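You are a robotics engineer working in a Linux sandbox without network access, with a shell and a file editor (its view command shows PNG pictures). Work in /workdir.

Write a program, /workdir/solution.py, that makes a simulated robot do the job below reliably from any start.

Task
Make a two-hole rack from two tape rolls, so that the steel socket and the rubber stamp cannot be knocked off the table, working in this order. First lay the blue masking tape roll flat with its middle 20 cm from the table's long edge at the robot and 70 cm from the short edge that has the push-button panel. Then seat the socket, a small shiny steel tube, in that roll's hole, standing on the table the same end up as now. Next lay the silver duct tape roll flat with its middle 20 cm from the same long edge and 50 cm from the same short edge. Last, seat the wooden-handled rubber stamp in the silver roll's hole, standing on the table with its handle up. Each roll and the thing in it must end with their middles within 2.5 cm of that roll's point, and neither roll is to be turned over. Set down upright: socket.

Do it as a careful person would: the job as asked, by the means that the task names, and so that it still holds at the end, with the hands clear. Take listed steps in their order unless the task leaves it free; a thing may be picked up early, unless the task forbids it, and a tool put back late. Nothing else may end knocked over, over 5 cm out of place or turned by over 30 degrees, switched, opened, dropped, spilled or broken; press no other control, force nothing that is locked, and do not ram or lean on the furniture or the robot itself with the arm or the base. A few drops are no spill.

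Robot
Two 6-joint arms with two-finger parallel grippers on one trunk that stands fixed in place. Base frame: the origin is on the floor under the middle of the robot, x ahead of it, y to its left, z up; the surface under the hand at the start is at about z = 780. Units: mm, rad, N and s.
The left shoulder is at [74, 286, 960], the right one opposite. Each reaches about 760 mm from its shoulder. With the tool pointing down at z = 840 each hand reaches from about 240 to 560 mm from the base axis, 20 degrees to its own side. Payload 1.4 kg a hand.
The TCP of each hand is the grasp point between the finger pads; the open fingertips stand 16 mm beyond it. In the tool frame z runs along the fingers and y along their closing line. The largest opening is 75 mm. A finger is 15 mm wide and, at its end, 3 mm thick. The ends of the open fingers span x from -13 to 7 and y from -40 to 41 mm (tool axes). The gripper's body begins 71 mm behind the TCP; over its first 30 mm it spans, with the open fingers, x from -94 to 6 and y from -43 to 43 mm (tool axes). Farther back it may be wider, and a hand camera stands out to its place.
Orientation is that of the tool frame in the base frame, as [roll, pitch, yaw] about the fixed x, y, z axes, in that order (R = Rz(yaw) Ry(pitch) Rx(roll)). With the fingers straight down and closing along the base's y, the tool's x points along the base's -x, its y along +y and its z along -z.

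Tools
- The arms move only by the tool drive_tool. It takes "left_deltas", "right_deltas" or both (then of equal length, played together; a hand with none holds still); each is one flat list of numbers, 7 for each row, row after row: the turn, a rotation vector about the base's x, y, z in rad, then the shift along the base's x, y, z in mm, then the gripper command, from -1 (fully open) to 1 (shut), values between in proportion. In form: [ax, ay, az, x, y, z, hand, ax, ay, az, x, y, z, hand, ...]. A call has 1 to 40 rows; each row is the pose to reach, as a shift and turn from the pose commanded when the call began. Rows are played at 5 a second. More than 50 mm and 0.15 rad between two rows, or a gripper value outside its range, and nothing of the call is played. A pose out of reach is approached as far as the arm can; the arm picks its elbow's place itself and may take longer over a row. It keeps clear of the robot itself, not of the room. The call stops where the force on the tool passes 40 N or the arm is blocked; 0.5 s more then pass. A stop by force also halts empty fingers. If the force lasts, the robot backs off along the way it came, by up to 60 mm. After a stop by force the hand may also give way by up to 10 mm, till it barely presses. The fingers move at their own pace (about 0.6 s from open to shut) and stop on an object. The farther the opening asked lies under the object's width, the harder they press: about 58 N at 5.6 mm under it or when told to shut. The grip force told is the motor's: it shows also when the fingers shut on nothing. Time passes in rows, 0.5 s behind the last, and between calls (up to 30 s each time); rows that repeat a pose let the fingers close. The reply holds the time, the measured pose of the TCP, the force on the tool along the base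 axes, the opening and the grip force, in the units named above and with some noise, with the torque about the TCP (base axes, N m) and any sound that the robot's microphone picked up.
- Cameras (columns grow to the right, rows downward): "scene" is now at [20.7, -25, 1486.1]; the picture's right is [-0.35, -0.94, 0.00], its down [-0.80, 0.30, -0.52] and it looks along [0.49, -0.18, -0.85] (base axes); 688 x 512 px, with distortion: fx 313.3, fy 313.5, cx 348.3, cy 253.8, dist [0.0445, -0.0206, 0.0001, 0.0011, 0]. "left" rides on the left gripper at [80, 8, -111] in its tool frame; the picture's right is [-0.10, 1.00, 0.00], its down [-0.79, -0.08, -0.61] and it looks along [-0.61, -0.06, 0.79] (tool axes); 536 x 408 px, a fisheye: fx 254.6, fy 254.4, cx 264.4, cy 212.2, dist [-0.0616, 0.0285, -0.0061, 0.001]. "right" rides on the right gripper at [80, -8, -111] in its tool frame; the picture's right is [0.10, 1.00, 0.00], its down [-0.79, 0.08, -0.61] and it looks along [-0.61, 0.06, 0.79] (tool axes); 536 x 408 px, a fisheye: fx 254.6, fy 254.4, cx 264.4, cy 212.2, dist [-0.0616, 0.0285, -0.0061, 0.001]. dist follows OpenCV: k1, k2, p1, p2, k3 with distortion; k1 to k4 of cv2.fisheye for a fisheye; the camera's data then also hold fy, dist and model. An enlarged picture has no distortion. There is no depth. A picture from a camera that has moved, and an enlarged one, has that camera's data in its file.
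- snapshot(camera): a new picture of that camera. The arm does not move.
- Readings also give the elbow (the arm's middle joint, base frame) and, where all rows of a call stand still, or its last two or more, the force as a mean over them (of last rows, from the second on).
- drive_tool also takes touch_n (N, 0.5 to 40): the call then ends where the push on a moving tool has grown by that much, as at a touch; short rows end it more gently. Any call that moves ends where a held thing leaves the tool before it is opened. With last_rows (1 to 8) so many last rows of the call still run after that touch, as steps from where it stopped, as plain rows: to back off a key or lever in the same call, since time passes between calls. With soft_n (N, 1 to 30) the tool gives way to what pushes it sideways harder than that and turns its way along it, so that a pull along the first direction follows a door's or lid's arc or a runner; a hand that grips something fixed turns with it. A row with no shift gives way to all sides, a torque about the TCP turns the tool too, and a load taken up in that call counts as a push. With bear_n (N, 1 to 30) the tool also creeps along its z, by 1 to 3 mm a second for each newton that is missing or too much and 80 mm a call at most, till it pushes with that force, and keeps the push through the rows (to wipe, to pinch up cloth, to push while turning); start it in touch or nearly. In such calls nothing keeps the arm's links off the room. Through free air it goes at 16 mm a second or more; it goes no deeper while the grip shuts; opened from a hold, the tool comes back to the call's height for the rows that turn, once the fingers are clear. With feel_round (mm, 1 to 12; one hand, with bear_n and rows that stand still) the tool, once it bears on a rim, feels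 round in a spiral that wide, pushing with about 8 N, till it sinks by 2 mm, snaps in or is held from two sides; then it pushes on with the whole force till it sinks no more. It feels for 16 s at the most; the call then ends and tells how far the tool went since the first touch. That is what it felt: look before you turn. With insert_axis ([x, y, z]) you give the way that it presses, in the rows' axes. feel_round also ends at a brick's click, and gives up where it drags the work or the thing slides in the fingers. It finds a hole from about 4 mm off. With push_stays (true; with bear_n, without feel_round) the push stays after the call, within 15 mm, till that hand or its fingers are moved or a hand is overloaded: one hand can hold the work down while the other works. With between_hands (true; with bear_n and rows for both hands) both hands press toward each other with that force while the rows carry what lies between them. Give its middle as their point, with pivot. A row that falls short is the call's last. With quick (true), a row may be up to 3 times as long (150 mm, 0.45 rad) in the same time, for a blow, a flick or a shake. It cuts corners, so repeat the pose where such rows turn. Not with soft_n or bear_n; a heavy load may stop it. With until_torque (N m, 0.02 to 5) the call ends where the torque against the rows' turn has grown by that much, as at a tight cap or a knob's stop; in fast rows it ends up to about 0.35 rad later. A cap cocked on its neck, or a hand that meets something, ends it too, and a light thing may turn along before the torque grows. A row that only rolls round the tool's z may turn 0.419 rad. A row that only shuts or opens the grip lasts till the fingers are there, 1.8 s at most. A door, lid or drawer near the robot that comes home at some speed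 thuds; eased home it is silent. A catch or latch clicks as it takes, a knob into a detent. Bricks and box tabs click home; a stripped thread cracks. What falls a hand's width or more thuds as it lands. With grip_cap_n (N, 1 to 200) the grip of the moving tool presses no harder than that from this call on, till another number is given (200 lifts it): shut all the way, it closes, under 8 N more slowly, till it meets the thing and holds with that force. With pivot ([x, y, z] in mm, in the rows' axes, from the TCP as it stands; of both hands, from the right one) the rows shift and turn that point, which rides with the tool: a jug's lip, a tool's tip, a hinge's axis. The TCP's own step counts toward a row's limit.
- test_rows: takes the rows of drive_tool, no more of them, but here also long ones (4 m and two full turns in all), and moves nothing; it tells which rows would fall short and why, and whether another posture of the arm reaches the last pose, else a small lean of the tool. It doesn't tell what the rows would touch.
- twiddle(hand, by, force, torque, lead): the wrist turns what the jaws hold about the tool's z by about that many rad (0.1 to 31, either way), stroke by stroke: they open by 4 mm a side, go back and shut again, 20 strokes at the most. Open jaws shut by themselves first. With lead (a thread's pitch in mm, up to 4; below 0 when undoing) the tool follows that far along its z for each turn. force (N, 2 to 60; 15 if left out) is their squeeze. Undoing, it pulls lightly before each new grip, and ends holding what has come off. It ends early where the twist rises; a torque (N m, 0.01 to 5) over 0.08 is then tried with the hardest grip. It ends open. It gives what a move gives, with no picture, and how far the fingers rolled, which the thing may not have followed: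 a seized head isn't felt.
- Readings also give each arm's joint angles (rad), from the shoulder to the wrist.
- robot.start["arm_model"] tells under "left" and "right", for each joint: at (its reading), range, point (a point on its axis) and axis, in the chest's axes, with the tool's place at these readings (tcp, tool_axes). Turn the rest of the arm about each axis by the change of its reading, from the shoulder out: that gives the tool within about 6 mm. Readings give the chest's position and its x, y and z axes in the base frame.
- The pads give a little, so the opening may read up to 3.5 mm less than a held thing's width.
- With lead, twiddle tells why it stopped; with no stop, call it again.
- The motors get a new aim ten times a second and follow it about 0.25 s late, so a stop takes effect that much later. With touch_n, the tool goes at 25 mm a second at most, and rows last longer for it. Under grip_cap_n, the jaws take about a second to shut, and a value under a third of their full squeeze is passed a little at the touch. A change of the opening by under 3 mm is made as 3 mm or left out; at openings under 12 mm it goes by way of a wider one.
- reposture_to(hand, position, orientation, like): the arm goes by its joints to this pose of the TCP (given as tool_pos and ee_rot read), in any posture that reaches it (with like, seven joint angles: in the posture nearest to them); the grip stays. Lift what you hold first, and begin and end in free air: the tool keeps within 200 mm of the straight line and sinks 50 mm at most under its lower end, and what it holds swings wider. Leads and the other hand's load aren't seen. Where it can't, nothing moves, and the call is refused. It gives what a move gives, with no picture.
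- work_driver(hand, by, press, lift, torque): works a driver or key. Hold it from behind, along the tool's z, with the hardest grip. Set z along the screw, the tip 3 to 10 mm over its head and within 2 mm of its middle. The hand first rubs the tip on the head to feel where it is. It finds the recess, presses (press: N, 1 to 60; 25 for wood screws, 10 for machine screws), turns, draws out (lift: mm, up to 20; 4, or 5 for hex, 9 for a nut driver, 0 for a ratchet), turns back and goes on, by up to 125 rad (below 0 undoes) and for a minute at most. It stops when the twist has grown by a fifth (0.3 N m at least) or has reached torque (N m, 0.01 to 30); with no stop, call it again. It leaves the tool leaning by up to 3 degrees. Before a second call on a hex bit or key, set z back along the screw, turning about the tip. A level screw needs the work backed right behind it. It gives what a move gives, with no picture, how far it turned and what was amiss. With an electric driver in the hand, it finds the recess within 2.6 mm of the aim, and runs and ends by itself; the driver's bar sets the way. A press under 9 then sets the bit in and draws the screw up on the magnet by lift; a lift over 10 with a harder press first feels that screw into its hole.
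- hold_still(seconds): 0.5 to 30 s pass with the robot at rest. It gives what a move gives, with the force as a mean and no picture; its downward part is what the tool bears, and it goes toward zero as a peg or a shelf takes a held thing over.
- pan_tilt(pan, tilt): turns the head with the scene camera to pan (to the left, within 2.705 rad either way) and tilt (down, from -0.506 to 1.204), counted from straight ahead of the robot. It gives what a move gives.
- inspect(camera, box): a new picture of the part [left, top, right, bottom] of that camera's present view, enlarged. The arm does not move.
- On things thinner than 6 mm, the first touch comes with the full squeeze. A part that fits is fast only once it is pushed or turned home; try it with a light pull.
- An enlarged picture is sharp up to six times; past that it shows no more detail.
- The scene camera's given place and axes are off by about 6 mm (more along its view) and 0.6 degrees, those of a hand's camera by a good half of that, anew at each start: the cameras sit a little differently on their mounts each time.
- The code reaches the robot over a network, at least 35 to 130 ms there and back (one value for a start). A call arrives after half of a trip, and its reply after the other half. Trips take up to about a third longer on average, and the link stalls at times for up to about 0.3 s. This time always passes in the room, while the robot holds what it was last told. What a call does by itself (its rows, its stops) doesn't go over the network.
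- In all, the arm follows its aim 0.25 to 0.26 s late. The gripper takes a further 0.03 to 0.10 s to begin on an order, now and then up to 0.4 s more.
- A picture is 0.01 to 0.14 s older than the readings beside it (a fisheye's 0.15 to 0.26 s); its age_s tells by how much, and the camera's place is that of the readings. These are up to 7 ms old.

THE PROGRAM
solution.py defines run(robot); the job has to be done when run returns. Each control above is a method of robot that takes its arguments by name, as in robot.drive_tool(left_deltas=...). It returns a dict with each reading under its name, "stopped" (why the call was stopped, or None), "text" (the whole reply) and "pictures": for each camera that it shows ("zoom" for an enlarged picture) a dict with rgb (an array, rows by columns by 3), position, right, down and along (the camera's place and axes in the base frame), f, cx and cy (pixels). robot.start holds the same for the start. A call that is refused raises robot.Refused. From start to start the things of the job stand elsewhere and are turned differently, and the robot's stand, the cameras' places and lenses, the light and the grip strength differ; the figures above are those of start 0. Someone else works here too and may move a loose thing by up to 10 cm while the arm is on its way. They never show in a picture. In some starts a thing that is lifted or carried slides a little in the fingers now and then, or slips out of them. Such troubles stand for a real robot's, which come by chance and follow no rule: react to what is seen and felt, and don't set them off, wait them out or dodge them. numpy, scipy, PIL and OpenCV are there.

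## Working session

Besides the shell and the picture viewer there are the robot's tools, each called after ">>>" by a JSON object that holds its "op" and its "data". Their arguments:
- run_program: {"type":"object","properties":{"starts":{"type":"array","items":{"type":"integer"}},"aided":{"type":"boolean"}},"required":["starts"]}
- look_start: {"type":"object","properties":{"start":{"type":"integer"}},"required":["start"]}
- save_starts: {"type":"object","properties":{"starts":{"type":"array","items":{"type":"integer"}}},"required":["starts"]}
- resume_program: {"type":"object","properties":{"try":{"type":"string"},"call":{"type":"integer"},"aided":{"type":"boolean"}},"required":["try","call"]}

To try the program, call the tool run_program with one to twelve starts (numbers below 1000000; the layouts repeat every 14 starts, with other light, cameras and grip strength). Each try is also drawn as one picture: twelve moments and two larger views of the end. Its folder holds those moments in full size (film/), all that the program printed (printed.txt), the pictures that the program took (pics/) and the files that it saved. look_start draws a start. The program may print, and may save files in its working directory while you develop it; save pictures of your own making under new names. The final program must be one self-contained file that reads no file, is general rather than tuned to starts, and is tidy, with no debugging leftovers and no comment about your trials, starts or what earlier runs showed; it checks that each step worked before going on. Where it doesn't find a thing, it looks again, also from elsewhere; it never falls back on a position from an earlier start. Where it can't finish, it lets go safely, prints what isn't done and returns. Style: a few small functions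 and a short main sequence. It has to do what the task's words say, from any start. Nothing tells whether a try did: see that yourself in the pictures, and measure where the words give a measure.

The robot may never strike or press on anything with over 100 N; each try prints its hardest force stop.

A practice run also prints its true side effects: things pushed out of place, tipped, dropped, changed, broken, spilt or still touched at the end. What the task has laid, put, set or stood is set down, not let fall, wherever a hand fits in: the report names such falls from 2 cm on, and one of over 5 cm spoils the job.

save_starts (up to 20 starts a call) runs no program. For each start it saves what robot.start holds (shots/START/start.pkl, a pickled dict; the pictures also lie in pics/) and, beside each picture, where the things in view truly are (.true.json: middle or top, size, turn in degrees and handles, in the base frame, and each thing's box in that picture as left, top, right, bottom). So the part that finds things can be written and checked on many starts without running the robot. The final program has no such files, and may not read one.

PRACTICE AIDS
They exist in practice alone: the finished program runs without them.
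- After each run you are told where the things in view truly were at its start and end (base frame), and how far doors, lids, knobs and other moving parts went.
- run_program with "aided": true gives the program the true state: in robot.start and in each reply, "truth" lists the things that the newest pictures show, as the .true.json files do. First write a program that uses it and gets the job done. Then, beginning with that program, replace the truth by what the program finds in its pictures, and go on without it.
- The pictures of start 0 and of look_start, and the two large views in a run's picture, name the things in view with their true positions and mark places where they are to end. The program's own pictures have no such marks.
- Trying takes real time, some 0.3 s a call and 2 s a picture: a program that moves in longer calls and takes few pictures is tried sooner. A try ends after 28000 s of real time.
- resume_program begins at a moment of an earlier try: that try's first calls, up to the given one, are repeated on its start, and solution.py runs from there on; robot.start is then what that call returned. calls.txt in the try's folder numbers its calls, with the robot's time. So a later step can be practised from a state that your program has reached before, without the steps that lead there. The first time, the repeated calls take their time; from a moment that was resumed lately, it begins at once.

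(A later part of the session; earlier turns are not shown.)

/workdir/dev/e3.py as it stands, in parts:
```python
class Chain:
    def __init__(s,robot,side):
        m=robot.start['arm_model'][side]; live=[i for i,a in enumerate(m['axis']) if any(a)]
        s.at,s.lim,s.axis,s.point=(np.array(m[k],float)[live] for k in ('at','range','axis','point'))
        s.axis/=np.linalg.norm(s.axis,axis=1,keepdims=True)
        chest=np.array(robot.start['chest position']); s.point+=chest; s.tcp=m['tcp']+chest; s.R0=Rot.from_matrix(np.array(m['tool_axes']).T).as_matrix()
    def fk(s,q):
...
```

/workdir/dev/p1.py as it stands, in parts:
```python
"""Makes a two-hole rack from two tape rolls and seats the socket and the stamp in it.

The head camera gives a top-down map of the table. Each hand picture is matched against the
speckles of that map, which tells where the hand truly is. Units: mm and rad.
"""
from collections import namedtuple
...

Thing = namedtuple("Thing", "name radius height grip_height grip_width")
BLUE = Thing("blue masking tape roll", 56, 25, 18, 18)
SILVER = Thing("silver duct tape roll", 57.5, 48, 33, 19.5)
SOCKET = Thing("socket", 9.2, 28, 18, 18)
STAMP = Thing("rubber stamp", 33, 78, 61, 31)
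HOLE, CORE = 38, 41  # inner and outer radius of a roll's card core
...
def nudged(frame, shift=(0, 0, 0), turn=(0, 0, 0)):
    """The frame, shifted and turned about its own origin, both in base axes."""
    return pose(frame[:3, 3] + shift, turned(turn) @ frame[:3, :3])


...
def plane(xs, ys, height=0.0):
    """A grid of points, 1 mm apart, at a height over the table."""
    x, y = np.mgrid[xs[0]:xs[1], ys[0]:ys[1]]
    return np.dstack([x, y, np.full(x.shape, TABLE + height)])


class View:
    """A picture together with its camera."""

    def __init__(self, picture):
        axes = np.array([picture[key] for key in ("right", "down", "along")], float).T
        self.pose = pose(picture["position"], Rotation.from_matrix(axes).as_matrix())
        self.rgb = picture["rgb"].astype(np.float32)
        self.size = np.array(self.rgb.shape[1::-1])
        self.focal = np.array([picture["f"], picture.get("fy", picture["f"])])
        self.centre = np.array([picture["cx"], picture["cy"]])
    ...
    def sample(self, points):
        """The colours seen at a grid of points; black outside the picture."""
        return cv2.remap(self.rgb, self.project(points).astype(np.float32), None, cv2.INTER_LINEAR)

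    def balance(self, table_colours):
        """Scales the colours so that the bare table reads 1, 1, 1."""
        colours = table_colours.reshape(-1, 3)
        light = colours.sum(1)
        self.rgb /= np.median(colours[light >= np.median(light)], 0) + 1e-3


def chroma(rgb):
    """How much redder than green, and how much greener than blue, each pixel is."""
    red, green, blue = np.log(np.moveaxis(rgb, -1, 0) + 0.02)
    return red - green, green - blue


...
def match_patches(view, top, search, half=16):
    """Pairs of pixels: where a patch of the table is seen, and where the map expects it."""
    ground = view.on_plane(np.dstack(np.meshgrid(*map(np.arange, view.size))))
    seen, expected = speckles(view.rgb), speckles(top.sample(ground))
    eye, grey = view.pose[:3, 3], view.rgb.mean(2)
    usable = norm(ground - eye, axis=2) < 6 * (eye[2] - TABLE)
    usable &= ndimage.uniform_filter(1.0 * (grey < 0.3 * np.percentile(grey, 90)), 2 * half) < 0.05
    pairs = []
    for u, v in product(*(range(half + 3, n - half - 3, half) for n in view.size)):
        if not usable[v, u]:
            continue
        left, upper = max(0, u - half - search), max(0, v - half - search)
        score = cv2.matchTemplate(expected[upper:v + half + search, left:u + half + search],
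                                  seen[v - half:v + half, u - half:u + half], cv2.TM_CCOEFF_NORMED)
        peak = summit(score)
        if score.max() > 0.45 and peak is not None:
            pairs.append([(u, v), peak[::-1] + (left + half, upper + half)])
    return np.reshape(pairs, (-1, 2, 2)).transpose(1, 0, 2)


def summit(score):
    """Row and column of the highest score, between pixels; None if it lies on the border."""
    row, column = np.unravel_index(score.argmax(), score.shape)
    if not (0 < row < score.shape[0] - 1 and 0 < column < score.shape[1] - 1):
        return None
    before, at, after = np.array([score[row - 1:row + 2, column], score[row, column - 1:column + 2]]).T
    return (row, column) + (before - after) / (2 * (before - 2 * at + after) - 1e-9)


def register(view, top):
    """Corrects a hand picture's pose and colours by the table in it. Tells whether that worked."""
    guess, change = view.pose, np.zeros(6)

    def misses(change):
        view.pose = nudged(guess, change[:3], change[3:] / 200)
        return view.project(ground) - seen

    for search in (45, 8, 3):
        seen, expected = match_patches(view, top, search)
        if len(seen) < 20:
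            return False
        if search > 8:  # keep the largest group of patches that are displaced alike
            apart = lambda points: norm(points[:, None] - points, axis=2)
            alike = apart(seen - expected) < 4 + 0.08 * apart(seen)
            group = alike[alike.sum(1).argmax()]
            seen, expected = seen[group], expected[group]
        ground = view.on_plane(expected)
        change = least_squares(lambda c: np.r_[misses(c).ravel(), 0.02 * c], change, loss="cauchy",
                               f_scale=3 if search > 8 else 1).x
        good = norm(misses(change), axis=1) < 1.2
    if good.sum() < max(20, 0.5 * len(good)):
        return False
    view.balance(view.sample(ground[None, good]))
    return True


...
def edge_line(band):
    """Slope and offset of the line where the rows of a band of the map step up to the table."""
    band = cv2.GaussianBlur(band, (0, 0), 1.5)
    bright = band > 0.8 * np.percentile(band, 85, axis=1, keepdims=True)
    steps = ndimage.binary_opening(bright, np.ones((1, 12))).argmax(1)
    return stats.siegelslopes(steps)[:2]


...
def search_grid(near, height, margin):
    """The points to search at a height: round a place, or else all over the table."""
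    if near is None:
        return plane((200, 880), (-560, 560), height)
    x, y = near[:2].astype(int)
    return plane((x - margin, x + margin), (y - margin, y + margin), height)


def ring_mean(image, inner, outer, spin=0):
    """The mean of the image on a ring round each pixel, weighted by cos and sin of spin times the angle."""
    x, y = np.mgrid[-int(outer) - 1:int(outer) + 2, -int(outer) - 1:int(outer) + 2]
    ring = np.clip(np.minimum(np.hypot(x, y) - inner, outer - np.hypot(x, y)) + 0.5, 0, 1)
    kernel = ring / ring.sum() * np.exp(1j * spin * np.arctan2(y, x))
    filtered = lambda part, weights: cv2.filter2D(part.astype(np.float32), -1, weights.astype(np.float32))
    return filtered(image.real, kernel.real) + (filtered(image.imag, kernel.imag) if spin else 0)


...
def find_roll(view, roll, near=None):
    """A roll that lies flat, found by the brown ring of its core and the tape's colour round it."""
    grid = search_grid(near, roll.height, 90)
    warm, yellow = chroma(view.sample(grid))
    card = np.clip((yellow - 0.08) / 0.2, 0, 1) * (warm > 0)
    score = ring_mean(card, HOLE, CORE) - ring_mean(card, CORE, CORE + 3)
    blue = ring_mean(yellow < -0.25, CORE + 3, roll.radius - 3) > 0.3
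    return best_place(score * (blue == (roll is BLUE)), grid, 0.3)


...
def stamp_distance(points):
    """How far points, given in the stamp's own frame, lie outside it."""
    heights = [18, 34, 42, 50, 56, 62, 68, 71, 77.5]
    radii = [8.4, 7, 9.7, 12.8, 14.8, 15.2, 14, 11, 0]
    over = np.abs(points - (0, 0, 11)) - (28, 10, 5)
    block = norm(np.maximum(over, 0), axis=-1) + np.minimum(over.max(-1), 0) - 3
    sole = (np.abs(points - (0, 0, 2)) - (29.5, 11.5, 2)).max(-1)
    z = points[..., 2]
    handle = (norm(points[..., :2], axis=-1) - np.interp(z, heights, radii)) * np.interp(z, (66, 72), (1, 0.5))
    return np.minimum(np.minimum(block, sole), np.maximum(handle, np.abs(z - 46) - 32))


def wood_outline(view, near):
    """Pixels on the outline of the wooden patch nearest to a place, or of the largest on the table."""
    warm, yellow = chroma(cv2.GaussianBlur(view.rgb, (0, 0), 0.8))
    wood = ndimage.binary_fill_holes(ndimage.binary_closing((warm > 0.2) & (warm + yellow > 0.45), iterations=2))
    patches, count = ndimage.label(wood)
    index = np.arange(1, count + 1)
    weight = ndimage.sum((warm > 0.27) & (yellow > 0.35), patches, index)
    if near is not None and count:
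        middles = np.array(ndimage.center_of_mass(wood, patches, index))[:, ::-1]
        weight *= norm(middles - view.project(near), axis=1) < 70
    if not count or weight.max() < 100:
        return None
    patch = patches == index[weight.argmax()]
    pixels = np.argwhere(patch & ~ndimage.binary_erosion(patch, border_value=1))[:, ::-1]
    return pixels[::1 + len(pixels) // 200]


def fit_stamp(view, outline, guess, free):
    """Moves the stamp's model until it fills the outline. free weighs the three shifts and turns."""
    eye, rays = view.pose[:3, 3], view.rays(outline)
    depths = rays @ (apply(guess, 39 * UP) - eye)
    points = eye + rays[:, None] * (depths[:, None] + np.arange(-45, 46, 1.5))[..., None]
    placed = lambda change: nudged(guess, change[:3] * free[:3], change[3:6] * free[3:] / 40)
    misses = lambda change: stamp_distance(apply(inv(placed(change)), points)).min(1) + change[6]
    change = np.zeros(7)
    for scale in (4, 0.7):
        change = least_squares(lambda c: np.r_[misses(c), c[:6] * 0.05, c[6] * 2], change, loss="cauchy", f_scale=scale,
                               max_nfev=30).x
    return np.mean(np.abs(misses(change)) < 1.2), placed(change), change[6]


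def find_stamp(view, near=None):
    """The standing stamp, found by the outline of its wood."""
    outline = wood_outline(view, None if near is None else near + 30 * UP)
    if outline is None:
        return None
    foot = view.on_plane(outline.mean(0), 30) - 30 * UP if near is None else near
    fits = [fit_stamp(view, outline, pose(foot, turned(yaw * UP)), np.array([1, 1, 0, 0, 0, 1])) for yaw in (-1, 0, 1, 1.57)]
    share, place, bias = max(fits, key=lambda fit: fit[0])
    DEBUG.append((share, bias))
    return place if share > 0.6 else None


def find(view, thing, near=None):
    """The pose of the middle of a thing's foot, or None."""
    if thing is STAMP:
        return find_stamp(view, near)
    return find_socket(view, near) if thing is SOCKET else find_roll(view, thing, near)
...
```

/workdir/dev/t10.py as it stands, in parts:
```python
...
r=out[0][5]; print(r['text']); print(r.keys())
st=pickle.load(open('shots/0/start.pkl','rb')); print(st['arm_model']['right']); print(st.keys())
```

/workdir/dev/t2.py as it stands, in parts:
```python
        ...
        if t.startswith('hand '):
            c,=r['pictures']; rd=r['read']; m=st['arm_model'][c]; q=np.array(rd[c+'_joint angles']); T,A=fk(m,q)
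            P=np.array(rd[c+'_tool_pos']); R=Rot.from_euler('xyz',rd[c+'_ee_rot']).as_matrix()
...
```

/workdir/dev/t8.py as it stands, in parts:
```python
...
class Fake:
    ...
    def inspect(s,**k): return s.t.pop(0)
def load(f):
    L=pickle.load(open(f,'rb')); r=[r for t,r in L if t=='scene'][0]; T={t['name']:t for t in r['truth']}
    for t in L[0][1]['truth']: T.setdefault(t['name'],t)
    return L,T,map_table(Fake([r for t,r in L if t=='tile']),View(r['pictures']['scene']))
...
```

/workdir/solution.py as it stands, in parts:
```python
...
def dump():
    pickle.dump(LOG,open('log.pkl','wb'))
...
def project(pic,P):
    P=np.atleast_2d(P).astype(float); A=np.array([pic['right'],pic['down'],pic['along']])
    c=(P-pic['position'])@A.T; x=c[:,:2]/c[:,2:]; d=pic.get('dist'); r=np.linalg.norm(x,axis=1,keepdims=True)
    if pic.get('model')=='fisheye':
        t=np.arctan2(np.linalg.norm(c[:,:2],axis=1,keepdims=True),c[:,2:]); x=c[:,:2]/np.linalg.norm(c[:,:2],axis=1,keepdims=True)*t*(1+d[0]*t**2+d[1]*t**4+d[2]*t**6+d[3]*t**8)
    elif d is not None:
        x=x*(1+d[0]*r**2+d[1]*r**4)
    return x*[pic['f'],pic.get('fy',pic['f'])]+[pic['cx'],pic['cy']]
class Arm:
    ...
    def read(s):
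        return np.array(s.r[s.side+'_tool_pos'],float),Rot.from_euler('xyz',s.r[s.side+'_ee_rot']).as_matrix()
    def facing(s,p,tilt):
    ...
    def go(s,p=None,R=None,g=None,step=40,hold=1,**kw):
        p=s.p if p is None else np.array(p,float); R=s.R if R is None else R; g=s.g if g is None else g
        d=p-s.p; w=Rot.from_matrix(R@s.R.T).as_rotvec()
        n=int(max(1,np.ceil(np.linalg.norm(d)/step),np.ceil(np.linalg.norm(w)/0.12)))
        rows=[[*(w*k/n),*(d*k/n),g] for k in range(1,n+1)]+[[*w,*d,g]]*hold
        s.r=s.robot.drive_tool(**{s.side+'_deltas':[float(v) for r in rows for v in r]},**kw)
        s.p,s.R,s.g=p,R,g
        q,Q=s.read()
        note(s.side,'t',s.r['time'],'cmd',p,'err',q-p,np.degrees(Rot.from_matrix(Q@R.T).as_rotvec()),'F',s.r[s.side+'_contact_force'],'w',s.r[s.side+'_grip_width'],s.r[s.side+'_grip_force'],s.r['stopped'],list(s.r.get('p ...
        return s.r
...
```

```bash
cd /workdir; cat > dev/clean.py <<'EOF'
"""Makes a two-hole rack from two tape rolls and seats the socket and the stamp in it.

The head camera gives a top-down map of the table. Each hand picture is matched against the
speckles of that map, which tells where the hand truly is. Units: mm and rad.
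"""
from collections import namedtuple
from itertools import product

import cv2
import numpy as np
from numpy.linalg import inv, norm
from scipy import ndimage, stats
from scipy.optimize import least_squares
from scipy.spatial.transform import Rotation

TABLE = 780.0
UP = np.array([0.0, 0.0, 1.0])
MAP_X, MAP_Y = (150, 1000), (-600, 720)

Thing = namedtuple("Thing", "name radius height grip_height grip_width")
BLUE = Thing("blue masking tape roll", 56, 25, 19, 18)
SILVER = Thing("silver duct tape roll", 57.5, 48, 34, 19.5)
SOCKET = Thing("socket", 9.2, 28, 20, 18)
STAMP = Thing("rubber stamp", 33, 78, 61, 31)
HOLE, CORE = 38, 41  # inner and outer radius of a roll's card core
FROM_EDGES = {BLUE: (200, 700), SILVER: (200, 500)}  # from the long edge and from the panel's edge
SEATS = {SOCKET: BLUE, STAMP: SILVER}
ORDER = (BLUE, SOCKET, SILVER, STAMP)

Scene = namedtuple("Scene", "top places points boxes")


class Trouble(Exception):
    """A step did not go as it should."""


# ---------------------------------------------------------------- poses and pictures

def pose(position=(0, 0, 0), rotation=np.eye(3)):
    matrix = np.eye(4)
    matrix[:3, :3], matrix[:3, 3] = rotation, position
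    return matrix


def turned(vector):
    return Rotation.from_rotvec(vector).as_matrix()


def nudged(frame, shift=(0, 0, 0), turn=(0, 0, 0)):
    """The frame, shifted and turned about its own origin, both in base axes."""
    return pose(frame[:3, 3] + shift, turned(turn) @ frame[:3, :3])


def between(start, end):
    """The shift and the turn that nudge one frame onto another."""
    return np.array([end[:3, 3] - start[:3, 3], Rotation.from_matrix(end[:3, :3] @ start[:3, :3].T).as_rotvec()])


def apply(frame, points):
    return points @ frame[:3, :3].T + frame[:3, 3]


def plane(xs, ys, height=0.0):
    """A grid of points, 1 mm apart, at a height over the table."""
    x, y = np.mgrid[xs[0]:xs[1], ys[0]:ys[1]]
    return np.dstack([x, y, np.full(x.shape, TABLE + height)])


def compass(count):
    """Level unit vectors all round."""
    angles = np.arange(count) * 2 * np.pi / count
    return np.c_[np.cos(angles), np.sin(angles), 0 * angles]


class View:
    """A picture together with its camera."""

    def __init__(self, picture):
        axes = np.array([picture[key] for key in ("right", "down", "along")], float).T
        self.pose = pose(picture["position"], Rotation.from_matrix(axes).as_matrix())
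        self.rgb = picture["rgb"].astype(np.float32)
        self.size = np.array(self.rgb.shape[1::-1])
        self.focal = np.array([picture["f"], picture.get("fy", picture["f"])])
        self.centre = np.array([picture["cx"], picture["cy"]])
        self.fisheye = [*picture["dist"][::-1], 1] if picture.get("model") == "fisheye" else None

    def project(self, points):
        local = apply(inv(self.pose), points)
        side = np.maximum(norm(local[..., :2], axis=-1, keepdims=True), 1e-9)
        angle = np.minimum(np.arctan2(side, local[..., 2:]), 1.5)
        radius = angle * np.polyval(self.fisheye, angle ** 2) if self.fisheye else np.tan(angle)
        return local[..., :2] / side * radius * self.focal + self.centre

    def rays(self, pixels):
        flat = (pixels - self.centre) / self.focal
        radius = np.maximum(norm(flat, axis=-1, keepdims=True), 1e-9)
        angle = np.arctan(radius)
        for _ in range(6 if self.fisheye else 0):
            angle = radius / np.polyval(self.fisheye, angle ** 2)
        local = np.concatenate([flat / radius * np.sin(angle), np.cos(angle)], -1)
        return local @ self.pose[:3, :3].T

    def on_plane(self, pixels, height=0.0):
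        rays, eye = self.rays(pixels), self.pose[:3, 3]
        return eye + rays * (TABLE + height - eye[2]) / np.minimum(rays[..., 2:], -1e-3)

    def sample(self, points):
        """The colours seen at a grid of points; black outside the picture."""
        return cv2.remap(self.rgb, self.project(points).astype(np.float32), None, cv2.INTER_LINEAR)

    def balance(self, table_colours):
        """Scales the colours so that the bare table reads 1, 1, 1."""
        colours = table_colours.reshape(-1, 3)
        light = colours.sum(1)
        self.rgb /= np.median(colours[light >= np.median(light)], 0) + 1e-3


def chroma(rgb):
    """How much redder than green, and how much greener than blue, each pixel is."""
    red, green, blue = np.log(np.moveaxis(rgb, -1, 0) + 0.02)
    return red - green, green - blue


def map_table(robot):
    """Joins enlarged head pictures into one view from straight above, about 1 mm a pixel."""
    head = View(robot.snapshot(camera="scene")["pictures"]["scene"])
    grid, total, weights = plane(MAP_X, MAP_Y), 0, 1e-6
    for xs, ys in product([(220, 530), (500, 1000)], [(-600, -140), (-180, 280), (240, 720)]):
        corners = head.project(np.array([[x, y, TABLE] for x in xs for y in ys]))
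        low = np.clip(corners.min(0), 0, head.size - 60)
        box = np.r_[low, np.clip(corners.max(0), low + 60, head.size)].astype(int).tolist()
        tile = View(robot.inspect(camera="scene", box=box)["pictures"]["zoom"])
        pixels = tile.project(grid)
        weight = np.clip(np.minimum(pixels, tile.size - 1 - pixels).min(-1, keepdims=True) - 2, 0, 60)
        total, weights = total + tile.sample(grid) * weight, weights + weight
    x, y, z = head.pose[:3, 3]
    view = View(dict(rgb=total / weights, position=(x, y, z), right=(0, 1, 0), down=(1, 0, 0), along=-UP,
                     f=z - TABLE, cx=y - MAP_Y[0], cy=x - MAP_X[0]))
    view.balance(view.sample(plane((380, 580), (-350, 450))))
    return view


def speckles(rgb):
    grey = np.log(rgb.mean(2) + 0.1 * np.percentile(rgb[::4, ::4], 90) + 1e-6).astype(np.float32)
    return np.clip(cv2.GaussianBlur(grey, (0, 0), 1) - cv2.GaussianBlur(grey, (0, 0), 4), -0.06, 0.06)


def summit(score):
    """Row and column of the highest score, between pixels; None if it lies on the border."""
    row, column = np.unravel_index(score.argmax(), score.shape)
    if not (0 < row < score.shape[0] - 1 and 0 < column < score.shape[1] - 1):
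        return None
    before, at, after = np.array([score[row - 1:row + 2, column], score[row, column - 1:column + 2]]).T
    return (row, column) + (before - after) / (2 * (before - 2 * at + after) - 1e-9)


def match_patches(view, top, search, half=16):
    """Pairs of pixels: where a patch of the table is seen, and where the map expects it."""
    ground = view.on_plane(np.dstack(np.meshgrid(*map(np.arange, view.size))))
    seen, expected = speckles(view.rgb), speckles(top.sample(ground))
    eye, grey = view.pose[:3, 3], view.rgb.mean(2)
    usable = norm(ground - eye, axis=2) < 6 * (eye[2] - TABLE)
    usable &= ndimage.uniform_filter(1.0 * (grey < 0.3 * np.percentile(grey, 90)), 2 * half) < 0.05
    pairs = []
    for u, v in product(*(range(half + 3, n - half - 3, half) for n in view.size)):
        if not usable[v, u]:
            continue
        left, upper = max(0, u - half - search), max(0, v - half - search)
        score = cv2.matchTemplate(expected[upper:v + half + search, left:u + half + search],
                                  seen[v - half:v + half, u - half:u + half], cv2.TM_CCOEFF_NORMED)
        peak = summit(score)
        if score.max() > 0.45 and peak is not None:
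            pairs.append([(u, v), peak[::-1] + (left + half, upper + half)])
    return np.reshape(pairs, (-1, 2, 2)).transpose(1, 0, 2)


def register(view, top):
    """Corrects a hand picture's pose and colours by the table in it. Tells whether that worked."""
    guess, change = view.pose, np.zeros(6)

    def misses(change):
        view.pose = nudged(guess, change[:3], change[3:] / 200)
        return view.project(ground) - seen

    for search in (55, 10, 3):
        seen, expected = match_patches(view, top, search)
        if len(seen) < 20:
            return False
        if search > 10:  # keep the largest group of patches that are displaced alike
            apart = lambda points: norm(points[:, None] - points, axis=2)
            alike = apart(seen - expected) < 4 + 0.08 * apart(seen)
            group = alike[alike.sum(1).argmax()]
            seen, expected = seen[group], expected[group]
        ground = view.on_plane(expected)
        change = least_squares(lambda c: np.r_[misses(c).ravel(), 0.02 * c], change, loss="cauchy",
                               f_scale=3 if search > 10 else 1).x
        good = norm(misses(change), axis=1) < 1.2
    if good.sum() < max(20, 0.5 * len(good)):
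        return False
    view.balance(view.sample(ground[None, good]))
    return True


# ---------------------------------------------------------------- finding things

def edge_line(band):
    """Slope and offset of the line where the rows of a band of the map step up to the table."""
    band = cv2.GaussianBlur(band[..., 0], (0, 0), 1)
    bright = band > 0.75 * np.percentile(band, 85, axis=1, keepdims=True)
    steps = ndimage.binary_opening(bright, np.ones((1, 12))).argmax(1)
    rough = stats.siegelslopes(steps)[:2]
    return least_squares(lambda line: np.polyval(line, np.arange(len(steps))) - steps, rough, loss="cauchy").x


def roll_points(top):
    """Each roll's point, measured from the table's two edges; None if they are not seen square."""
    slope, front = edge_line(top.sample(plane((MAP_X[0], 600), (-400, 450))).transpose(1, 0, 2))
    front += MAP_X[0] + 400 * slope  # the long edge: x = front + slope * y
    first = int(front + 500 * slope) + 20
    lean, side = edge_line(top.sample(plane((first, first + 260), (300, MAP_Y[1])))[:, ::-1])
    side = MAP_Y[1] - 1 - side + lean * first  # the panel's edge: y = side - lean * x
    if abs(slope - lean) > 0.05:
        return None
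    return {roll: np.r_[np.linalg.solve([[1, -slope], [lean, 1]], [front + ahead, side - aside]), TABLE]
            for roll, (ahead, aside) in FROM_EDGES.items()}


def find_boxes(top):
    """Upright cylinders (x, y, top, radius) that cover the napkin boxes, found by their pink print."""
    grid = plane(MAP_X, MAP_Y)
    warm, yellow = chroma(cv2.GaussianBlur(top.sample(grid), (0, 0), 1))
    pink = ndimage.binary_opening((warm > 0.07) & (np.abs(yellow) < 0.6 * warm), np.ones((2, 15)))
    covered = ndimage.maximum_filter1d(pink, 99, axis=0, origin=49)
    return np.array([[x, y, TABLE + 115, 10] for x, y, _ in grid[::12, ::12][covered[::12, ::12]]]).reshape(-1, 4)


def search_grid(near, height, margin):
    """The points to search at a height: round a place, or else all over the table."""
    if near is None:
        return plane((200, 880), (-560, 560), height)
    x, y = near[:2].astype(int)
    return plane((x - margin, x + margin), (y - margin, y + margin), height)


def ring_mean(image, inner, outer, spin=0):
    """The mean of the image on a ring round each pixel, weighted by cos and sin of spin times the angle."""
    x, y = np.mgrid[-int(outer) - 1:int(outer) + 2, -int(outer) - 1:int(outer) + 2]
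    ring = np.clip(np.minimum(np.hypot(x, y) - inner, outer - np.hypot(x, y)) + 0.5, 0, 1)
    kernel = ring / ring.sum() * np.exp(1j * spin * np.arctan2(y, x))
    filtered = lambda part, weights: cv2.filter2D(part.astype(np.float32), -1, weights.astype(np.float32))
    return filtered(image.real, kernel.real) + (filtered(image.imag, kernel.imag) if spin else 0)


def best_foot(score, grid, least):
    peak = summit(score)
    return None if peak is None or score.max() < least else np.r_[grid[0, 0, :2] + peak, TABLE]


def core_circle(view, roll, foot):
    """The foot and the radius that fit the outer edge of a roll's core best."""
    outward, radii = compass(90), np.arange(CORE - 6, CORE + 6, 0.1)
    rgb = view.sample(foot + roll.height * UP + outward[:, None] * radii[:, None])
    edge = radii[ndimage.gaussian_filter1d(rgb[..., 2] - rgb[..., 0], 8, axis=1, order=1, mode="nearest").argmax(1)]
    x, y, radius = least_squares(lambda c: outward[:, :2] @ c[:2] + c[2] - edge, [0, 0, CORE], loss="cauchy",
                                 f_scale=0.4).x
    return foot + (x, y, 0), radius


def find_roll(view, roll, near=None):
    """A roll that lies flat, found by the brown ring of its core and the tape's colour round it."""
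    grid = search_grid(near, roll.height, 90)
    yellow = chroma(view.sample(grid))[1]
    card = np.clip(yellow / 0.15, 0, 1)
    score = ring_mean(card, CORE - 3.5, CORE - 1) - ring_mean(card, CORE + 1, CORE + 4)
    blue = ring_mean(yellow < -0.25, CORE + 3, roll.radius - 3) > 0.3
    foot = best_foot(score * (blue == (roll is BLUE)), grid, 0.45)
    return None if foot is None else pose(core_circle(view, roll, foot)[0])


def find_socket(view, near=None):
    """The standing socket, found by the round edges of its upper rim and the dark hole in it."""
    grid = search_grid(near, SOCKET.height, 30)
    rgb = view.sample(grid)
    grey = cv2.GaussianBlur(np.log(rgb.mean(2) + 0.1), (0, 0), 0.7)
    dx, dy = np.gradient(grey)
    slope = dx + 1j * dy
    score = ring_mean(slope ** 2 / (np.abs(slope) ** 2 + 0.04 ** 2), 6, 10, spin=2)
    score *= np.clip((ring_mean(grey, 12, 18) - ring_mean(grey, -1, 5.5)) / 0.4, 0, 1)
    if near is None:
        clutter = (np.hypot(*chroma(cv2.GaussianBlur(rgb, (0, 0), 2))) > 0.05) | (rgb.mean(2) < 0.55)
        score *= np.clip(1 - 2 * ring_mean(clutter, 14, 40), 0, 1)
    foot = best_foot(score, grid, 0.25)
    return None if foot is None else pose(foot)


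def stamp_distance(points):
    """How far points, given in the stamp's own frame, lie outside it."""
    heights = [18, 34, 42, 50, 56, 62, 68, 71, 77.5]
    radii = [8.4, 7, 9.7, 12.8, 14.8, 15.2, 14, 11, 0]
    over = np.abs(points - (0, 0, 11)) - (28, 10, 5)
    block = norm(np.maximum(over, 0), axis=-1) + np.minimum(over.max(-1), 0) - 3
    sole = (np.abs(points - (0, 0, 2)) - (29.5, 11.5, 2)).max(-1)
    z = points[..., 2]
    handle = (norm(points[..., :2], axis=-1) - np.interp(z, heights, radii)) * np.interp(z, (66, 72), (1, 0.5))
    return np.minimum(np.minimum(block, sole), np.maximum(handle, np.abs(z - 46) - 32))


def wood_outline(view, near):
    """Pixels on the outline of the wooden patch nearest to a place, or of the largest on the table."""
    warm, yellow = chroma(cv2.GaussianBlur(view.rgb, (0, 0), 0.8))
    wood = ndimage.binary_fill_holes(ndimage.binary_closing((warm > 0.2) & (warm + yellow > 0.45), iterations=2))
    patches, count = ndimage.label(wood)
    index = np.arange(1, count + 1)
    weight = ndimage.sum((warm > 0.27) & (yellow > 0.35), patches, index)
    if near is not None and count:
        middles = np.array(ndimage.center_of_mass(wood, patches, index))[:, ::-1]
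        weight *= norm(middles - view.project(near), axis=1) < 70
    if not count or weight.max() < 100:
        return None
    patch = patches == index[weight.argmax()]
    pixels = np.argwhere(patch & ~ndimage.binary_erosion(patch, border_value=1))[:, ::-1]
    return pixels[::1 + len(pixels) // 200]


def fit_stamp(view, outline, guess, free):
    """Moves the stamp's model until it fills the outline. free weighs the three shifts and turns."""
    eye, rays = view.pose[:3, 3], view.rays(outline)
    depths = rays @ (apply(guess, 39 * UP) - eye)
    points = eye + rays[:, None] * (depths[:, None] + np.arange(-45, 46, 1.5))[..., None]
    placed = lambda change: nudged(guess, change[:3] * free[:3], change[3:6] * free[3:] / 40)
    misses = lambda change: stamp_distance(apply(inv(placed(change)), points)).min(1) + change[6]
    change = np.zeros(7)
    for scale in (4, 0.7):
        change = least_squares(lambda c: np.r_[misses(c), c[:6] * 0.05, c[6] * 2], change, loss="cauchy", f_scale=scale,
                               max_nfev=30).x
    return np.mean(np.abs(misses(change)) < 1.2), placed(change), change[6]


def find_stamp(view, near=None):
    """The standing stamp, found by the outline of its wood."""
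    outline = wood_outline(view, None if near is None else near + 30 * UP)
    if outline is None:
        return None
    foot = view.on_plane(outline.mean(0), 30) - 30 * UP if near is None else near
    fits = [fit_stamp(view, outline, pose(foot, turned(yaw * UP)), np.array([1, 1, 0, 0, 0, 1])) for yaw in (-1, 0, 1, 1.57)]
    share, place, bias = max(fits, key=lambda fit: fit[0])
    return place if share > 0.5 else None


def find(view, thing, near=None):
    """The pose of the middle of a thing's foot, or None."""
    if thing is STAMP:
        return find_stamp(view, near)
    return find_socket(view, near) if thing is SOCKET else find_roll(view, thing, near)


def survey(robot):
    """Maps the table and finds the things on it."""
    robot.pan_tilt(pan=0.1, tilt=0.92)
    top = map_table(robot)
    silver = find_roll(top, SILVER)
    if silver is not None:  # the core's known size corrects the camera's height, and so the map's scale
        rim = TABLE + SILVER.height
        top.pose[2, 3] = rim + (top.pose[2, 3] - rim) * CORE / core_circle(top, SILVER, silver[:3, 3])[1]
    places = {roll: find(top, roll) for roll in FROM_EDGES}
    for thing, roll in SEATS.items():
        seated = None if places[roll] is None else find(top, thing, places[roll][:3, 3])
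        places[thing] = find(top, thing) if seated is None else seated
    return Scene(top, places, roll_points(top), find_boxes(top))


# ---------------------------------------------------------------- the arms

def fingertip_offset(views, tools):
    """How far the open fingertips are seen from their proper place, in tool axes."""
    light = np.max([view.rgb.max(2) / np.percentile(view.rgb.max(2), 80) for view in views], 0)
    patches = ndimage.label(light < 0.4)[0]
    tips = []
    for side in (patches[-90:-30, 20:60], patches[-90:-30, -60:-20]):
        pixels = np.argwhere(patches == np.bincount(side.ravel(), side.ravel() > 0).argmax())[:, ::-1]
        tips.append(pixels[pixels[:, 1] < pixels[:, 1].min() + 6].mean(0))
    rays = views[0].rays(np.array(tips)) @ tools[0][:3, :3]
    rays /= rays[:, 2:]
    tips = apply(inv(tools[0]), views[0].pose[:3, 3]) + rays * 77.5 / (abs(rays[0, 1] - rays[1, 1]) + 1e-6)
    offset = tips.mean(0) - (6.3, 0, 14)
    return offset if norm(offset) < 9 and abs(tips[0, 0] - tips[1, 0]) < 3 else np.zeros(3)


class Arm:
    """One arm. Its poses are true ones: the readings, corrected by its last hand picture."""

    def __init__(self, robot, side):
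        self.robot, self.side = robot, side
        model = robot.start["arm_model"][side]
        self.live = np.any(model["axis"], axis=1)
        self.zero, self.limits, self.axes, self.points = (
            np.array(model[key], float)[self.live] for key in ("at", "range", "axis", "point"))
        self.points += robot.start["chest position"]
        self.rest = pose(np.add(model["tcp"], robot.start["chest position"]),
                         Rotation.from_matrix(np.transpose(model["tool_axes"])).as_matrix())
        self.error, self.lean, self.command, self.parked = np.zeros((2, 3)), np.zeros(6), -1, False
        self.read(robot.start)
        self.mount = inv(self.reading) @ View(robot.start["pictures"][side]).pose

    def read(self, reply):
        value = lambda name: reply[f"{self.side}_{name}"]
        self.reading = pose(value("tool_pos"), Rotation.from_euler("xyz", value("ee_rot")).as_matrix())
        self.joints = self.inverse(self.reading, np.array(value("joint angles"))[self.live])[0]
        self.width = value("grip_width")

    @property
    def tool(self):
        return nudged(self.reading, *self.error)

    def forward(self, joints):
        """The tool's pose at these joint angles, and its Jacobian (turns count 200 mm a rad)."""
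        link, axes, points = np.eye(4), [], []
        for axis, point, turn in zip(self.axes, self.points, turned(self.axes * (joints - self.zero)[:, None])):
            axes.append(link[:3, :3] @ axis)
            points.append(apply(link, point))
            link = link @ pose(point - turn @ point, turn)
        tool = link @ self.rest
        return tool, np.c_[np.cross(axes, tool[:3, 3] - points), 200 * np.array(axes)].T

    def inverse(self, target, joints, margin=0.0):
        """The joint angles for a pose, sought from the given ones, and by how much they miss it."""
        for _ in range(30):
            tool, jacobian = self.forward(joints)
            miss = (between(tool, target) * [[1], [200]]).ravel()
            if norm(miss) < 0.05:
                break
            step = np.linalg.solve(jacobian.T @ jacobian + 25 * np.eye(6), jacobian.T @ miss)
            joints = np.clip(joints + step / max(1, np.abs(step).max() / 0.4), *(self.limits + (margin, -margin)).T)
        return joints, norm(miss)

    def facing(self, point, tilt, swing=0.0):
        """The tool at a point, its fingers tilted from straight down away from the shoulder."""
        x, y, _ = point - self.points[0]
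        return pose(point, turned((np.arctan2(y, x) + swing) * UP) @ turned((0, np.pi - tilt, 0)))

    def reaches(self, tool, spare):
        """Whether the arm reaches a pose with its joints off their stops and some length to spare."""
        outward = tool[:3, 3] - self.points[1]
        seed = np.array([np.arctan2(outward[1], outward[0]), *self.zero[1:5], 0])
        return self.inverse(nudged(tool, spare * outward / norm(outward)), seed, 0.1)[1] < 1

    def drive(self, rows):
        reply = self.robot.drive_tool(**{f"{self.side}_deltas": [
            float(value) for shift, turn in rows for value in (*turn, *shift, self.command)]})
        self.read(reply)
        if reply["stopped"]:
            self.lean = np.zeros(6)
            raise Trouble(f"the {self.side} arm was stopped: {reply['stopped']}")

    def steps(self, start, end, pace):
        """Joint angles from start to end, close enough together for one row each."""
        shift, turn = norm(between(self.forward(start)[0], self.forward(end)[0]), axis=1)
        if shift <= pace and turn <= 0.1:
            return [end]
        return self.steps(start, (start + end) / 2, pace) + self.steps((start + end) / 2, end, pace)

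    def aim(self, joints):
        """The pose to command for these joint angles, with each joint led by its friction."""
        reach = norm((self.forward(joints)[0][:3, 3] - self.points[0])[:2])
        return self.forward(joints + self.lean * (3.5, 0.022 * reach, 4.5, 2.5, 4.5, 4.5) / 1000)[0]

    def follow(self, targets, pace=28):
        """Moves the tool through the poses."""
        path, self.parked = [self.joints], False
        for target in targets:
            joints, miss = self.inverse(nudged(target, *-self.error), path[-1])
            if miss > 5:
                raise Trouble(f"the {self.side} arm does not reach far enough")
            path += self.steps(path[-1], joints, pace)
        for first in range(0, len(path) - 1, 39):
            origin, rows = self.aim(path[first]), []
            for before, joints in zip(path[first:first + 39], path[first + 1:]):
                self.lean = np.where(np.abs(joints - before) > 0.0015, np.sign(joints - before), self.lean)
                rows.append(between(origin, self.aim(joints)))
            self.drive(rows + rows[-1:])

    def settle(self, target):
        """Moves the tool to a pose, and again while it is off."""
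        for _ in range(4):
            self.follow([target], pace=20)
            if norm(between(self.tool, target) * [[1], [80]]) < 2:
                break

    def grip(self, opening):
        self.command = 1 - 2 * min(opening, 75) / 75
        self.drive([np.zeros((2, 3))] * 2)

    def park(self):
        """Takes the hand up and out to the side, clear of the head camera's view."""
        if not self.parked:
            self.error, outward = np.zeros((2, 3)), np.sign(self.points[0, 1])
            self.follow([self.facing(np.array([380, 300 * outward, TABLE + 240]), 0.3),
                         self.facing(np.array([150, 590 * outward, TABLE + 240]), 0.2)])
            self.parked = True

    def calibrate(self):
        """Finds where the hand camera sits, from the open fingertips seen against changing ground."""
        views, tools, outward = [], [], np.sign(self.points[0, 1])
        self.grip(75)
        for x in (330, 390):
            self.follow([self.facing(np.array([x, 280 * outward, TABLE + 220]), 0.1)])
            views.append(View(self.robot.inspect(camera=self.side, box=[170, 130, 366, 250])["pictures"]["zoom"]))
            tools.append(self.reading)
        self.mount = nudged(self.mount, -fingertip_offset(views, tools))

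    def look(self, top):
        """Takes a hand picture and learns from it where the tool truly is."""
        for _ in range(2):
            view = View(self.robot.snapshot(camera=self.side)["pictures"][self.side])
            view.pose = self.tool @ self.mount
            if register(view, top):
                self.error = between(self.reading, view.pose @ inv(self.mount))
                return view
        raise Trouble(f"the {self.side} hand camera does not recognise the table")


# ---------------------------------------------------------------- planning

def footprint(thing, foot):
    """Upright cylinders (x, y, top, radius) that cover a thing."""
    if thing in SEATS:
        return np.array([[*foot[:2], TABLE + thing.height, thing.radius]])
    wall = foot + thing.height * UP + compass(20) * (HOLE + thing.radius) / 2
    return np.c_[wall, np.full(len(wall), 10)]


def obstacles(scene, thing):
    others = [footprint(other, place[:3, 3]) for other, place in scene.places.items()
              if other is not thing and place is not None]
    return np.vstack([scene.boxes, *others])


def hand_parts(tool, opening):
    """Upright cylinders (x, y, bottom, radius) that cover the hand; the fingertips come first."""
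    half = opening / 2
    balls = np.array([(-3, side * (half + out), z, radius) for out, z, radius in ((3, 6, 10), (6, -30, 15), (12, -80, 22))
                      for side in (-1, 1)] + [(80, 0, -111, 20), (45, 0, -135, 25), (-55, 0, -95, 42), (0, 0, -180, 45)])
    return np.c_[apply(tool, balls[:, :3]) - balls[:, 3:] * UP, balls[:, 3]]


def clearance(parts, things):
    """The smallest gap, sideways or upward, between moving parts and standing things."""
    sideways = norm(parts[:, None, :2] - things[:, :2], axis=2) - parts[:, None, 3] - things[:, 3]
    return np.maximum(sideways, parts[:, None, 2] - things[:, 2]).min(initial=1000)


def backed_off(tool, share=1.0):
    """The tool on its way to or from a grasp."""
    return nudged(tool, share * (32 * UP - 45 * tool[:3, 2]))


def grasp_pose(arm, thing, foot, tilt, swing, side):
    """The tool round a thing; a roll is taken by its wall on the given side."""
    tool = arm.facing(foot + thing.grip_height * UP, tilt, swing)
    return nudged(tool, tool[:3, 1] * side * (HOLE + thing.radius) / 2)


def rating(arm, tool, opening, things):
    """How good a grasp pose is: room round the hand counts, and reach to spare."""
    way = [hand_parts(backed_off(tool, share), opening) for share in (0, 0.5, 1)]
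    room = min(25, clearance(np.vstack(way), things), way[0][4:, 2].min() - TABLE)
    for spare in (20, 5):
        if arm.reaches(tool, spare) and arm.reaches(nudged(tool, 70 * UP), spare):
            return room + spare / 2
    return -np.inf


def plan(arms, scene, thing, goal):
    """The best arm, and its poses for taking a thing and for setting it down at the goal."""
    things, options = obstacles(scene, thing), []
    for arm, tilt, side in product(arms, np.radians([15, 25, 35, 45, 52, 58, 64]), (0,) if thing in SEATS else (-1, 1)):
        ends = []
        for foot in (scene.places[thing][:3, 3], goal):
            tools = {swing: grasp_pose(arm, thing, foot, tilt, swing, side) for swing in (0, -0.25, 0.25, -0.5, 0.5)}
            ends.append(max(((rating(arm, tool, thing.grip_width + 26, things) - 8 * abs(swing), tool)
                             for swing, tool in tools.items()), key=lambda end: end[0]))
        (first, taking), (second, setting) = ends
        options.append((min(first, second) + 0.2 * (first + second) - 12 * abs(tilt - 0.4), arm, taking, setting))
    score, *best = max(options, key=lambda option: option[0])
    if not np.isfinite(score):
        raise Trouble(f"the {thing.name} is out of reach")
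    return best


def standing(tool, held, foot):
    """The tool's pose, turned as little as can be, that stands what it holds upright at a foot."""
    thing = tool @ held
    axis = np.cross(thing[:3, 2], UP)
    turn = axis / (norm(axis) + 1e-9) * np.arctan2(norm(axis), thing[2, 2])
    return pose(foot, turned(turn) @ thing[:3, :3]) @ inv(held)


# ---------------------------------------------------------------- handling

def take(arm, scene, thing, grasp):
    """Grips a thing. Returns its pose in the tool's frame."""
    mapped = scene.places[thing][:3, 3]
    arm.grip(thing.grip_width + 30)
    arm.follow([backed_off(grasp, 2.6), backed_off(grasp, 1.2)])
    for share in (0.5, 0):
        place = find(arm.look(scene.top), thing, mapped)
        if place is None or norm(place[:3, 3] - mapped) > 12:
            raise Trouble(f"the {thing.name} is no longer where it was")
        arm.settle(backed_off(nudged(grasp, place[:3, 3] - mapped), share))
    arm.grip(0)
    if abs(arm.width - thing.grip_width) > 6:
        raise Trouble(f"the fingers did not close on the {thing.name}")
    return inv(arm.tool) @ place


def carry(arm, scene, thing, held, setting):
    """Lifts the thing just clear of all that is on its way and brings it over its goal."""
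    start, way = arm.tool, between(arm.tool, setting)
    path = [nudged(start, *(share * way)) for share in np.linspace(0, 1, int(norm(way[0]) / 25) + 2)]
    parts = np.vstack([np.r_[hand_parts(tool, thing.grip_width),
                             footprint(thing, (tool @ held)[:3, 3]) - (0, 0, thing.height, 0)] for tool in path])
    things = obstacles(scene, thing)
    lift = next(lift for lift in range(35, 200, 5) if clearance(parts + (0, 0, lift, 0), things) > 20)
    arm.settle(nudged(start, lift * UP))
    arm.follow([nudged(tool, lift * UP) for tool in path[1:]])


def lower(arm, target):
    """Sinks towards a pose, and a little past it, until the hand no longer follows. Returns its height over it."""
    behind = 0
    while behind < 7 and arm.tool[2, 3] > target[2, 3] - 15:
        height = arm.tool[2, 3]
        arm.follow([nudged(target, (height - 5 - target[2, 3]) * UP)])
        behind = max(0, behind + 4 - (height - arm.tool[2, 3]))
    return arm.tool[2, 3] - target[2, 3]


def set_down(arm, scene, thing, held, setting):
    """Stands the held thing at its goal."""
    foot, roll = (setting @ held)[:3, 3] * (1, 1, 0) + TABLE * UP, SEATS.get(thing)
    rim = roll.height if roll else 0
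    for height in (rim + 10, 10):
        view = arm.look(scene.top)
        if thing is STAMP and height > 10:
            held = inv(arm.tool) @ fit_stamp(view, wood_outline(view, apply(arm.tool @ held, 30 * UP)), arm.tool @ held, np.ones(6))[1]
        target = standing(setting, held, foot)
        arm.settle(nudged(target, height * UP))
    if lower(arm, target) > 10:
        raise Trouble(f"the {thing.name} did not come down on the table")


def let_go(arm):
    """Opens the fingers and backs away."""
    arm.grip(arm.width + 18)
    tool = arm.tool
    arm.follow([nudged(tool, 15 * UP), nudged(backed_off(tool), 15 * UP), backed_off(tool, 2.6)])


def goal_of(scene, thing):
    return scene.places[SEATS[thing]][:3, 3] if thing in SEATS else scene.points[thing]


def is_done(scene, thing):
    return norm(scene.places[thing][:3, 3] - goal_of(scene, thing)) < 12


def move(arms, scene, thing):
    arm, taking, setting = plan(arms, scene, thing, goal_of(scene, thing))
    try:
        held = take(arm, scene, thing, taking)
        setting = standing(setting, held, goal_of(scene, thing))
        carry(arm, scene, thing, held, setting)
        set_down(arm, scene, thing, held, setting)
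    finally:
        let_go(arm)
        arm.park()


def run(robot):
    arms = [Arm(robot, side) for side in ("left", "right")]
    for arm in arms:
        arm.calibrate()
        arm.park()
    for _ in range(8):
        scene = survey(robot)
        if any(place is None for place in scene.places.values()):
            print("not found:", [thing.name for thing, place in scene.places.items() if place is None])
            return
        left = [thing for thing in ORDER if not is_done(scene, thing)]
        if not left:
            print("done")
            return
        try:
            move(arms, scene, left[0])
        except Trouble as trouble:
            print(trouble)
EOF
cat > dev/debug.py <<'EOF'


# ================================================================ development only
import pickle as _pickle, time as _time, traceback as _tb
np.set_printoptions(precision=1, suppress=True, linewidth=200)
_NAMES = {BLUE: 'masking tape', SILVER: 'duct tape', SOCKET: 'socket', STAMP: 'rubber stamp'}
_S = dict(truth={}, n=0, time=0, log=[], calls=0)
def _note(*a):
    with open('notes.txt', 'a') as f: print(f"[{_S['calls']} t={_S['time']:.0f}]", *a, file=f)
def _truth(thing):
    t = _S['truth'].get(_NAMES[thing])
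    return '' if t is None else f"true {t['centre']} tilt {t.get('tilt')} yaw {t.get('yaw')} z {t.get('foot_top_z')}"
def _fmt(m):
    if m is None: return 'None'
    return f"{m[:3,3]} tilt {np.degrees(np.arccos(np.clip(abs(m[2,2]),0,1))):.1f} head {np.degrees(np.arctan2(-m[0,1],m[1,1])):.0f}"
class _Robot:
    def __init__(s, r): s._r = r; s.start = r.start; s.Refused = r.Refused
    def __getattr__(s, name):
        def call(**k):
            r = getattr(s._r, name)(**k); _S['calls'] += 1
            _S['time'] = r.get('time', _S['time'])
            for t in r.get('truth') or []: _S['truth'][t['name']] = t
            if r.get('stopped') or 'sound' in r.get('text', '') or 'heard' in r.get('text', ''):
                _note('STOP/SOUND', name, r.get('stopped'), [l for l in r['text'].split('\n') if not l.startswith(('left_', 'right_', 'chest', 'head', 'time'))])
            _S['last'] = r
            return r
        return call
def _wrap(owner, name, after):
    f = owner[name] if isinstance(owner, dict) else getattr(owner, name)
    def g(*a, **k):
        t = _time.process_time(); r = f(*a, **k); after(r, _time.process_time() - t, *a, **k); return r
    owner.__setitem__(name, g) if isinstance(owner, dict) else setattr(owner, name, g)
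def _keep(kind, **k):
    _S['n'] += 1; _pickle.dump(dict(k, truth=dict(_S['truth'])), open(f"k{_S['n']:02d}_{kind}.pkl", 'wb')); return f"k{_S['n']:02d}"
def _pack(v):
    d = dict(v.__dict__); d['rgb'] = np.clip(d['rgb'] * 150, 0, 255).astype(np.uint8); return d
def _after_survey(r, dt, *a, **k):
    _note('SURVEY', _keep('survey', view=_pack(r.top), places={t.name: p for t, p in r.places.items()}, points=r.points and list(r.points.values()), boxes=r.boxes), f'{dt:.1f}s', 'points', r.points and [p[:2] for p in r.points.values()], 'eye', r.top.pose[:3, 3])
    for t, p in r.places.items(): _note('   ', t.name, _fmt(p), _truth(t))
def _after_look(r, dt, arm, *a):
    _note('look', _keep('look', view=_pack(r), tool=arm.tool, width=arm.width), arm.side, _fmt(arm.tool), 'error', arm.error[0], np.degrees(arm.error[1]), 'w', arm.width, f'{dt:.1f}s')
def _after_follow(r, dt, arm, targets, **k):
    e = between(targets[-1], arm.tool)
    _note('  follow', arm.side, len(targets), _fmt(arm.tool), 'off', e[0], np.degrees(e[1]), 'F', _S['last'][arm.side + '_contact_force'], 'w', arm.width)
def _after_find(r, dt, view, thing, near=None):
    if view.fisheye: _note('  find', thing.name, _fmt(r), 'near', near, _truth(thing), f'{dt:.1f}s')
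_G = globals()
_wrap(_G, 'survey', _after_survey); _wrap(Arm, 'look', _after_look); _wrap(Arm, 'follow', _after_follow); _wrap(_G, 'find', _after_find)
_wrap(Arm, 'grip', lambda r, dt, arm, o: _note('  grip', o, arm.width, _S['last'][arm.side + '_grip_force'], _fmt(arm.tool)))
_wrap(_G, 'fingertip_offset', lambda r, dt, *a: _note('tips', r))
_wrap(_G, 'plan', lambda r, dt, arms, scene, thing, *a: _note('PLAN', thing.name, r[0].side, _fmt(r[1]), '->', _fmt(r[2]), f'{dt:.1f}s'))
_wrap(_G, 'take', lambda r, dt, arm, scene, thing, *a: _note('TAKEN', thing.name, r[:3, 3], r[:3, 2] * 100))
_wrap(_G, 'lower', lambda r, dt, *a, **k: _note('LOWERED', r))
_wrap(_G, 'fit_stamp', lambda r, dt, view, outline, guess, free: free[2] and _note('  fit', f'{r[0]:.2f}', _fmt(r[1]), 'guess', _fmt(guess), r[2:], _truth(STAMP)))
_print = print
def print(*a, **k):
    _print(*a, **k)
    if 'file' not in k: _note('PRINT', *a)
_run = run
def run(robot):
    try: _run(_Robot(robot))
    except Exception: print(_tb.format_exc()[-1200:])
EOF
cat > dev/make.sh <<'EOF'
cd /workdir; cat dev/clean.py dev/debug.py > solution.py; python3 -c "import solution"
EOF
sh dev/make.sh
cat > dev/t11.py <<'EOF'
import sys,time,pickle; sys.path.insert(0,'dev')
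import clean
from clean import *
np.set_printoptions(precision=1,suppress=True,linewidth=190)
NAMES={BLUE:'masking tape',SILVER:'duct tape',SOCKET:'socket',STAMP:'rubber stamp'}
D=pickle.load(open('dev/maps.pkl','rb'))
class R:
    def pan_tilt(s,**k): pass
for s in (2,13):
    T,pic=D[s]; clean.map_table=lambda r: View(pic)
    t=time.time(); sc=survey(R()); print(s,time.time()-t,sc.points,len(sc.boxes))
    L=pickle.load(open(f'runs/004_start{s}/log.pkl','rb'))
    for tag,r in L:
        if tag.startswith('hand '):
            th=[k for k,v in NAMES.items() if v==tag[5:]][0]
            v=View(list(r['pictures'].values())[0]); t=time.time(); ok=register(v,sc.top); t1=time.time()
            p=find(v,th,sc.places[th][:3,3]); print(tag,ok,None if p is None else p[:3,3]-sc.places[th][:3,3],round(t1-t,1),round(time.time()-t1,1))
EOF
python3 dev/t11.py
```

```text
2 6.737762928009033 {Thing(name='blue masking tape roll', radius=56, height=25, grip_height=19, grip_width=18): array([ 458.8, -131.3,  780. ]), Thing(name='silver duct tape roll', radius=57.5, height=48, grip_height=34, grip_width=19.5): array([460.4,  68.7, 780. ])} 900
hand masking tape True [-0.3 -0.1  0. ] 1.7 0.0
hand masking tape True [-0.2 -0.2  0. ] 1.7 0.0
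hand socket True [-1. -0.  0.] 1.3 0.0
hand socket True [-0.9 -0.5  0. ] 1.4 0.0
hand rubber stamp True [-0.7 -2.   0. ] 1.2 3.2
hand rubber stamp True [-3.7 -2.   0. ] 1.1 5.1
hand duct tape True [-0.1  0.2  0. ] 1.6 0.0
hand duct tape True [-0.1  0.2  0. ] 1.7 0.0
hand rubber stamp True [-0.6 -8.   0. ] 1.3 3.8
hand rubber stamp True [-7.8  2.3  0. ] 1.8 3.8
13 7.375478744506836 {Thing(name='blue masking tape roll', radius=56, height=25, grip_height=19, grip_width=18): array([ 507.3, -175. ,  780. ]), Thing(name='silver duct tape roll', radius=57.5, height=48, grip_height=34, grip_width=19.5): array([507.9,  25. , 780. ])} 863
hand masking tape True [-0.1 -0.2  0. ] 2.0 0.0
hand masking tape True [-0.1 -0.2  0. ] 1.9 0.0
hand socket True [-0.4 -0.3  0. ] 1.6 0.0
hand socket True [ 0.1 -0.   0. ] 1.7 0.0
hand rubber stamp True [0.6 2.  0. ] 1.2 2.9
hand rubber stamp True [-0.9 -2.4  0. ] 1.1 4.0
hand duct tape True [-0.1  0.   0. ] 2.1 0.1
hand duct tape True [-27.   47.6   0. ] 1.9 0.0
hand rubber stamp True [ 2.1 -0.3  0. ] 1.2 3.8
hand rubber stamp True [ 2.9 -0.7  0. ] 1.6 4.6
```

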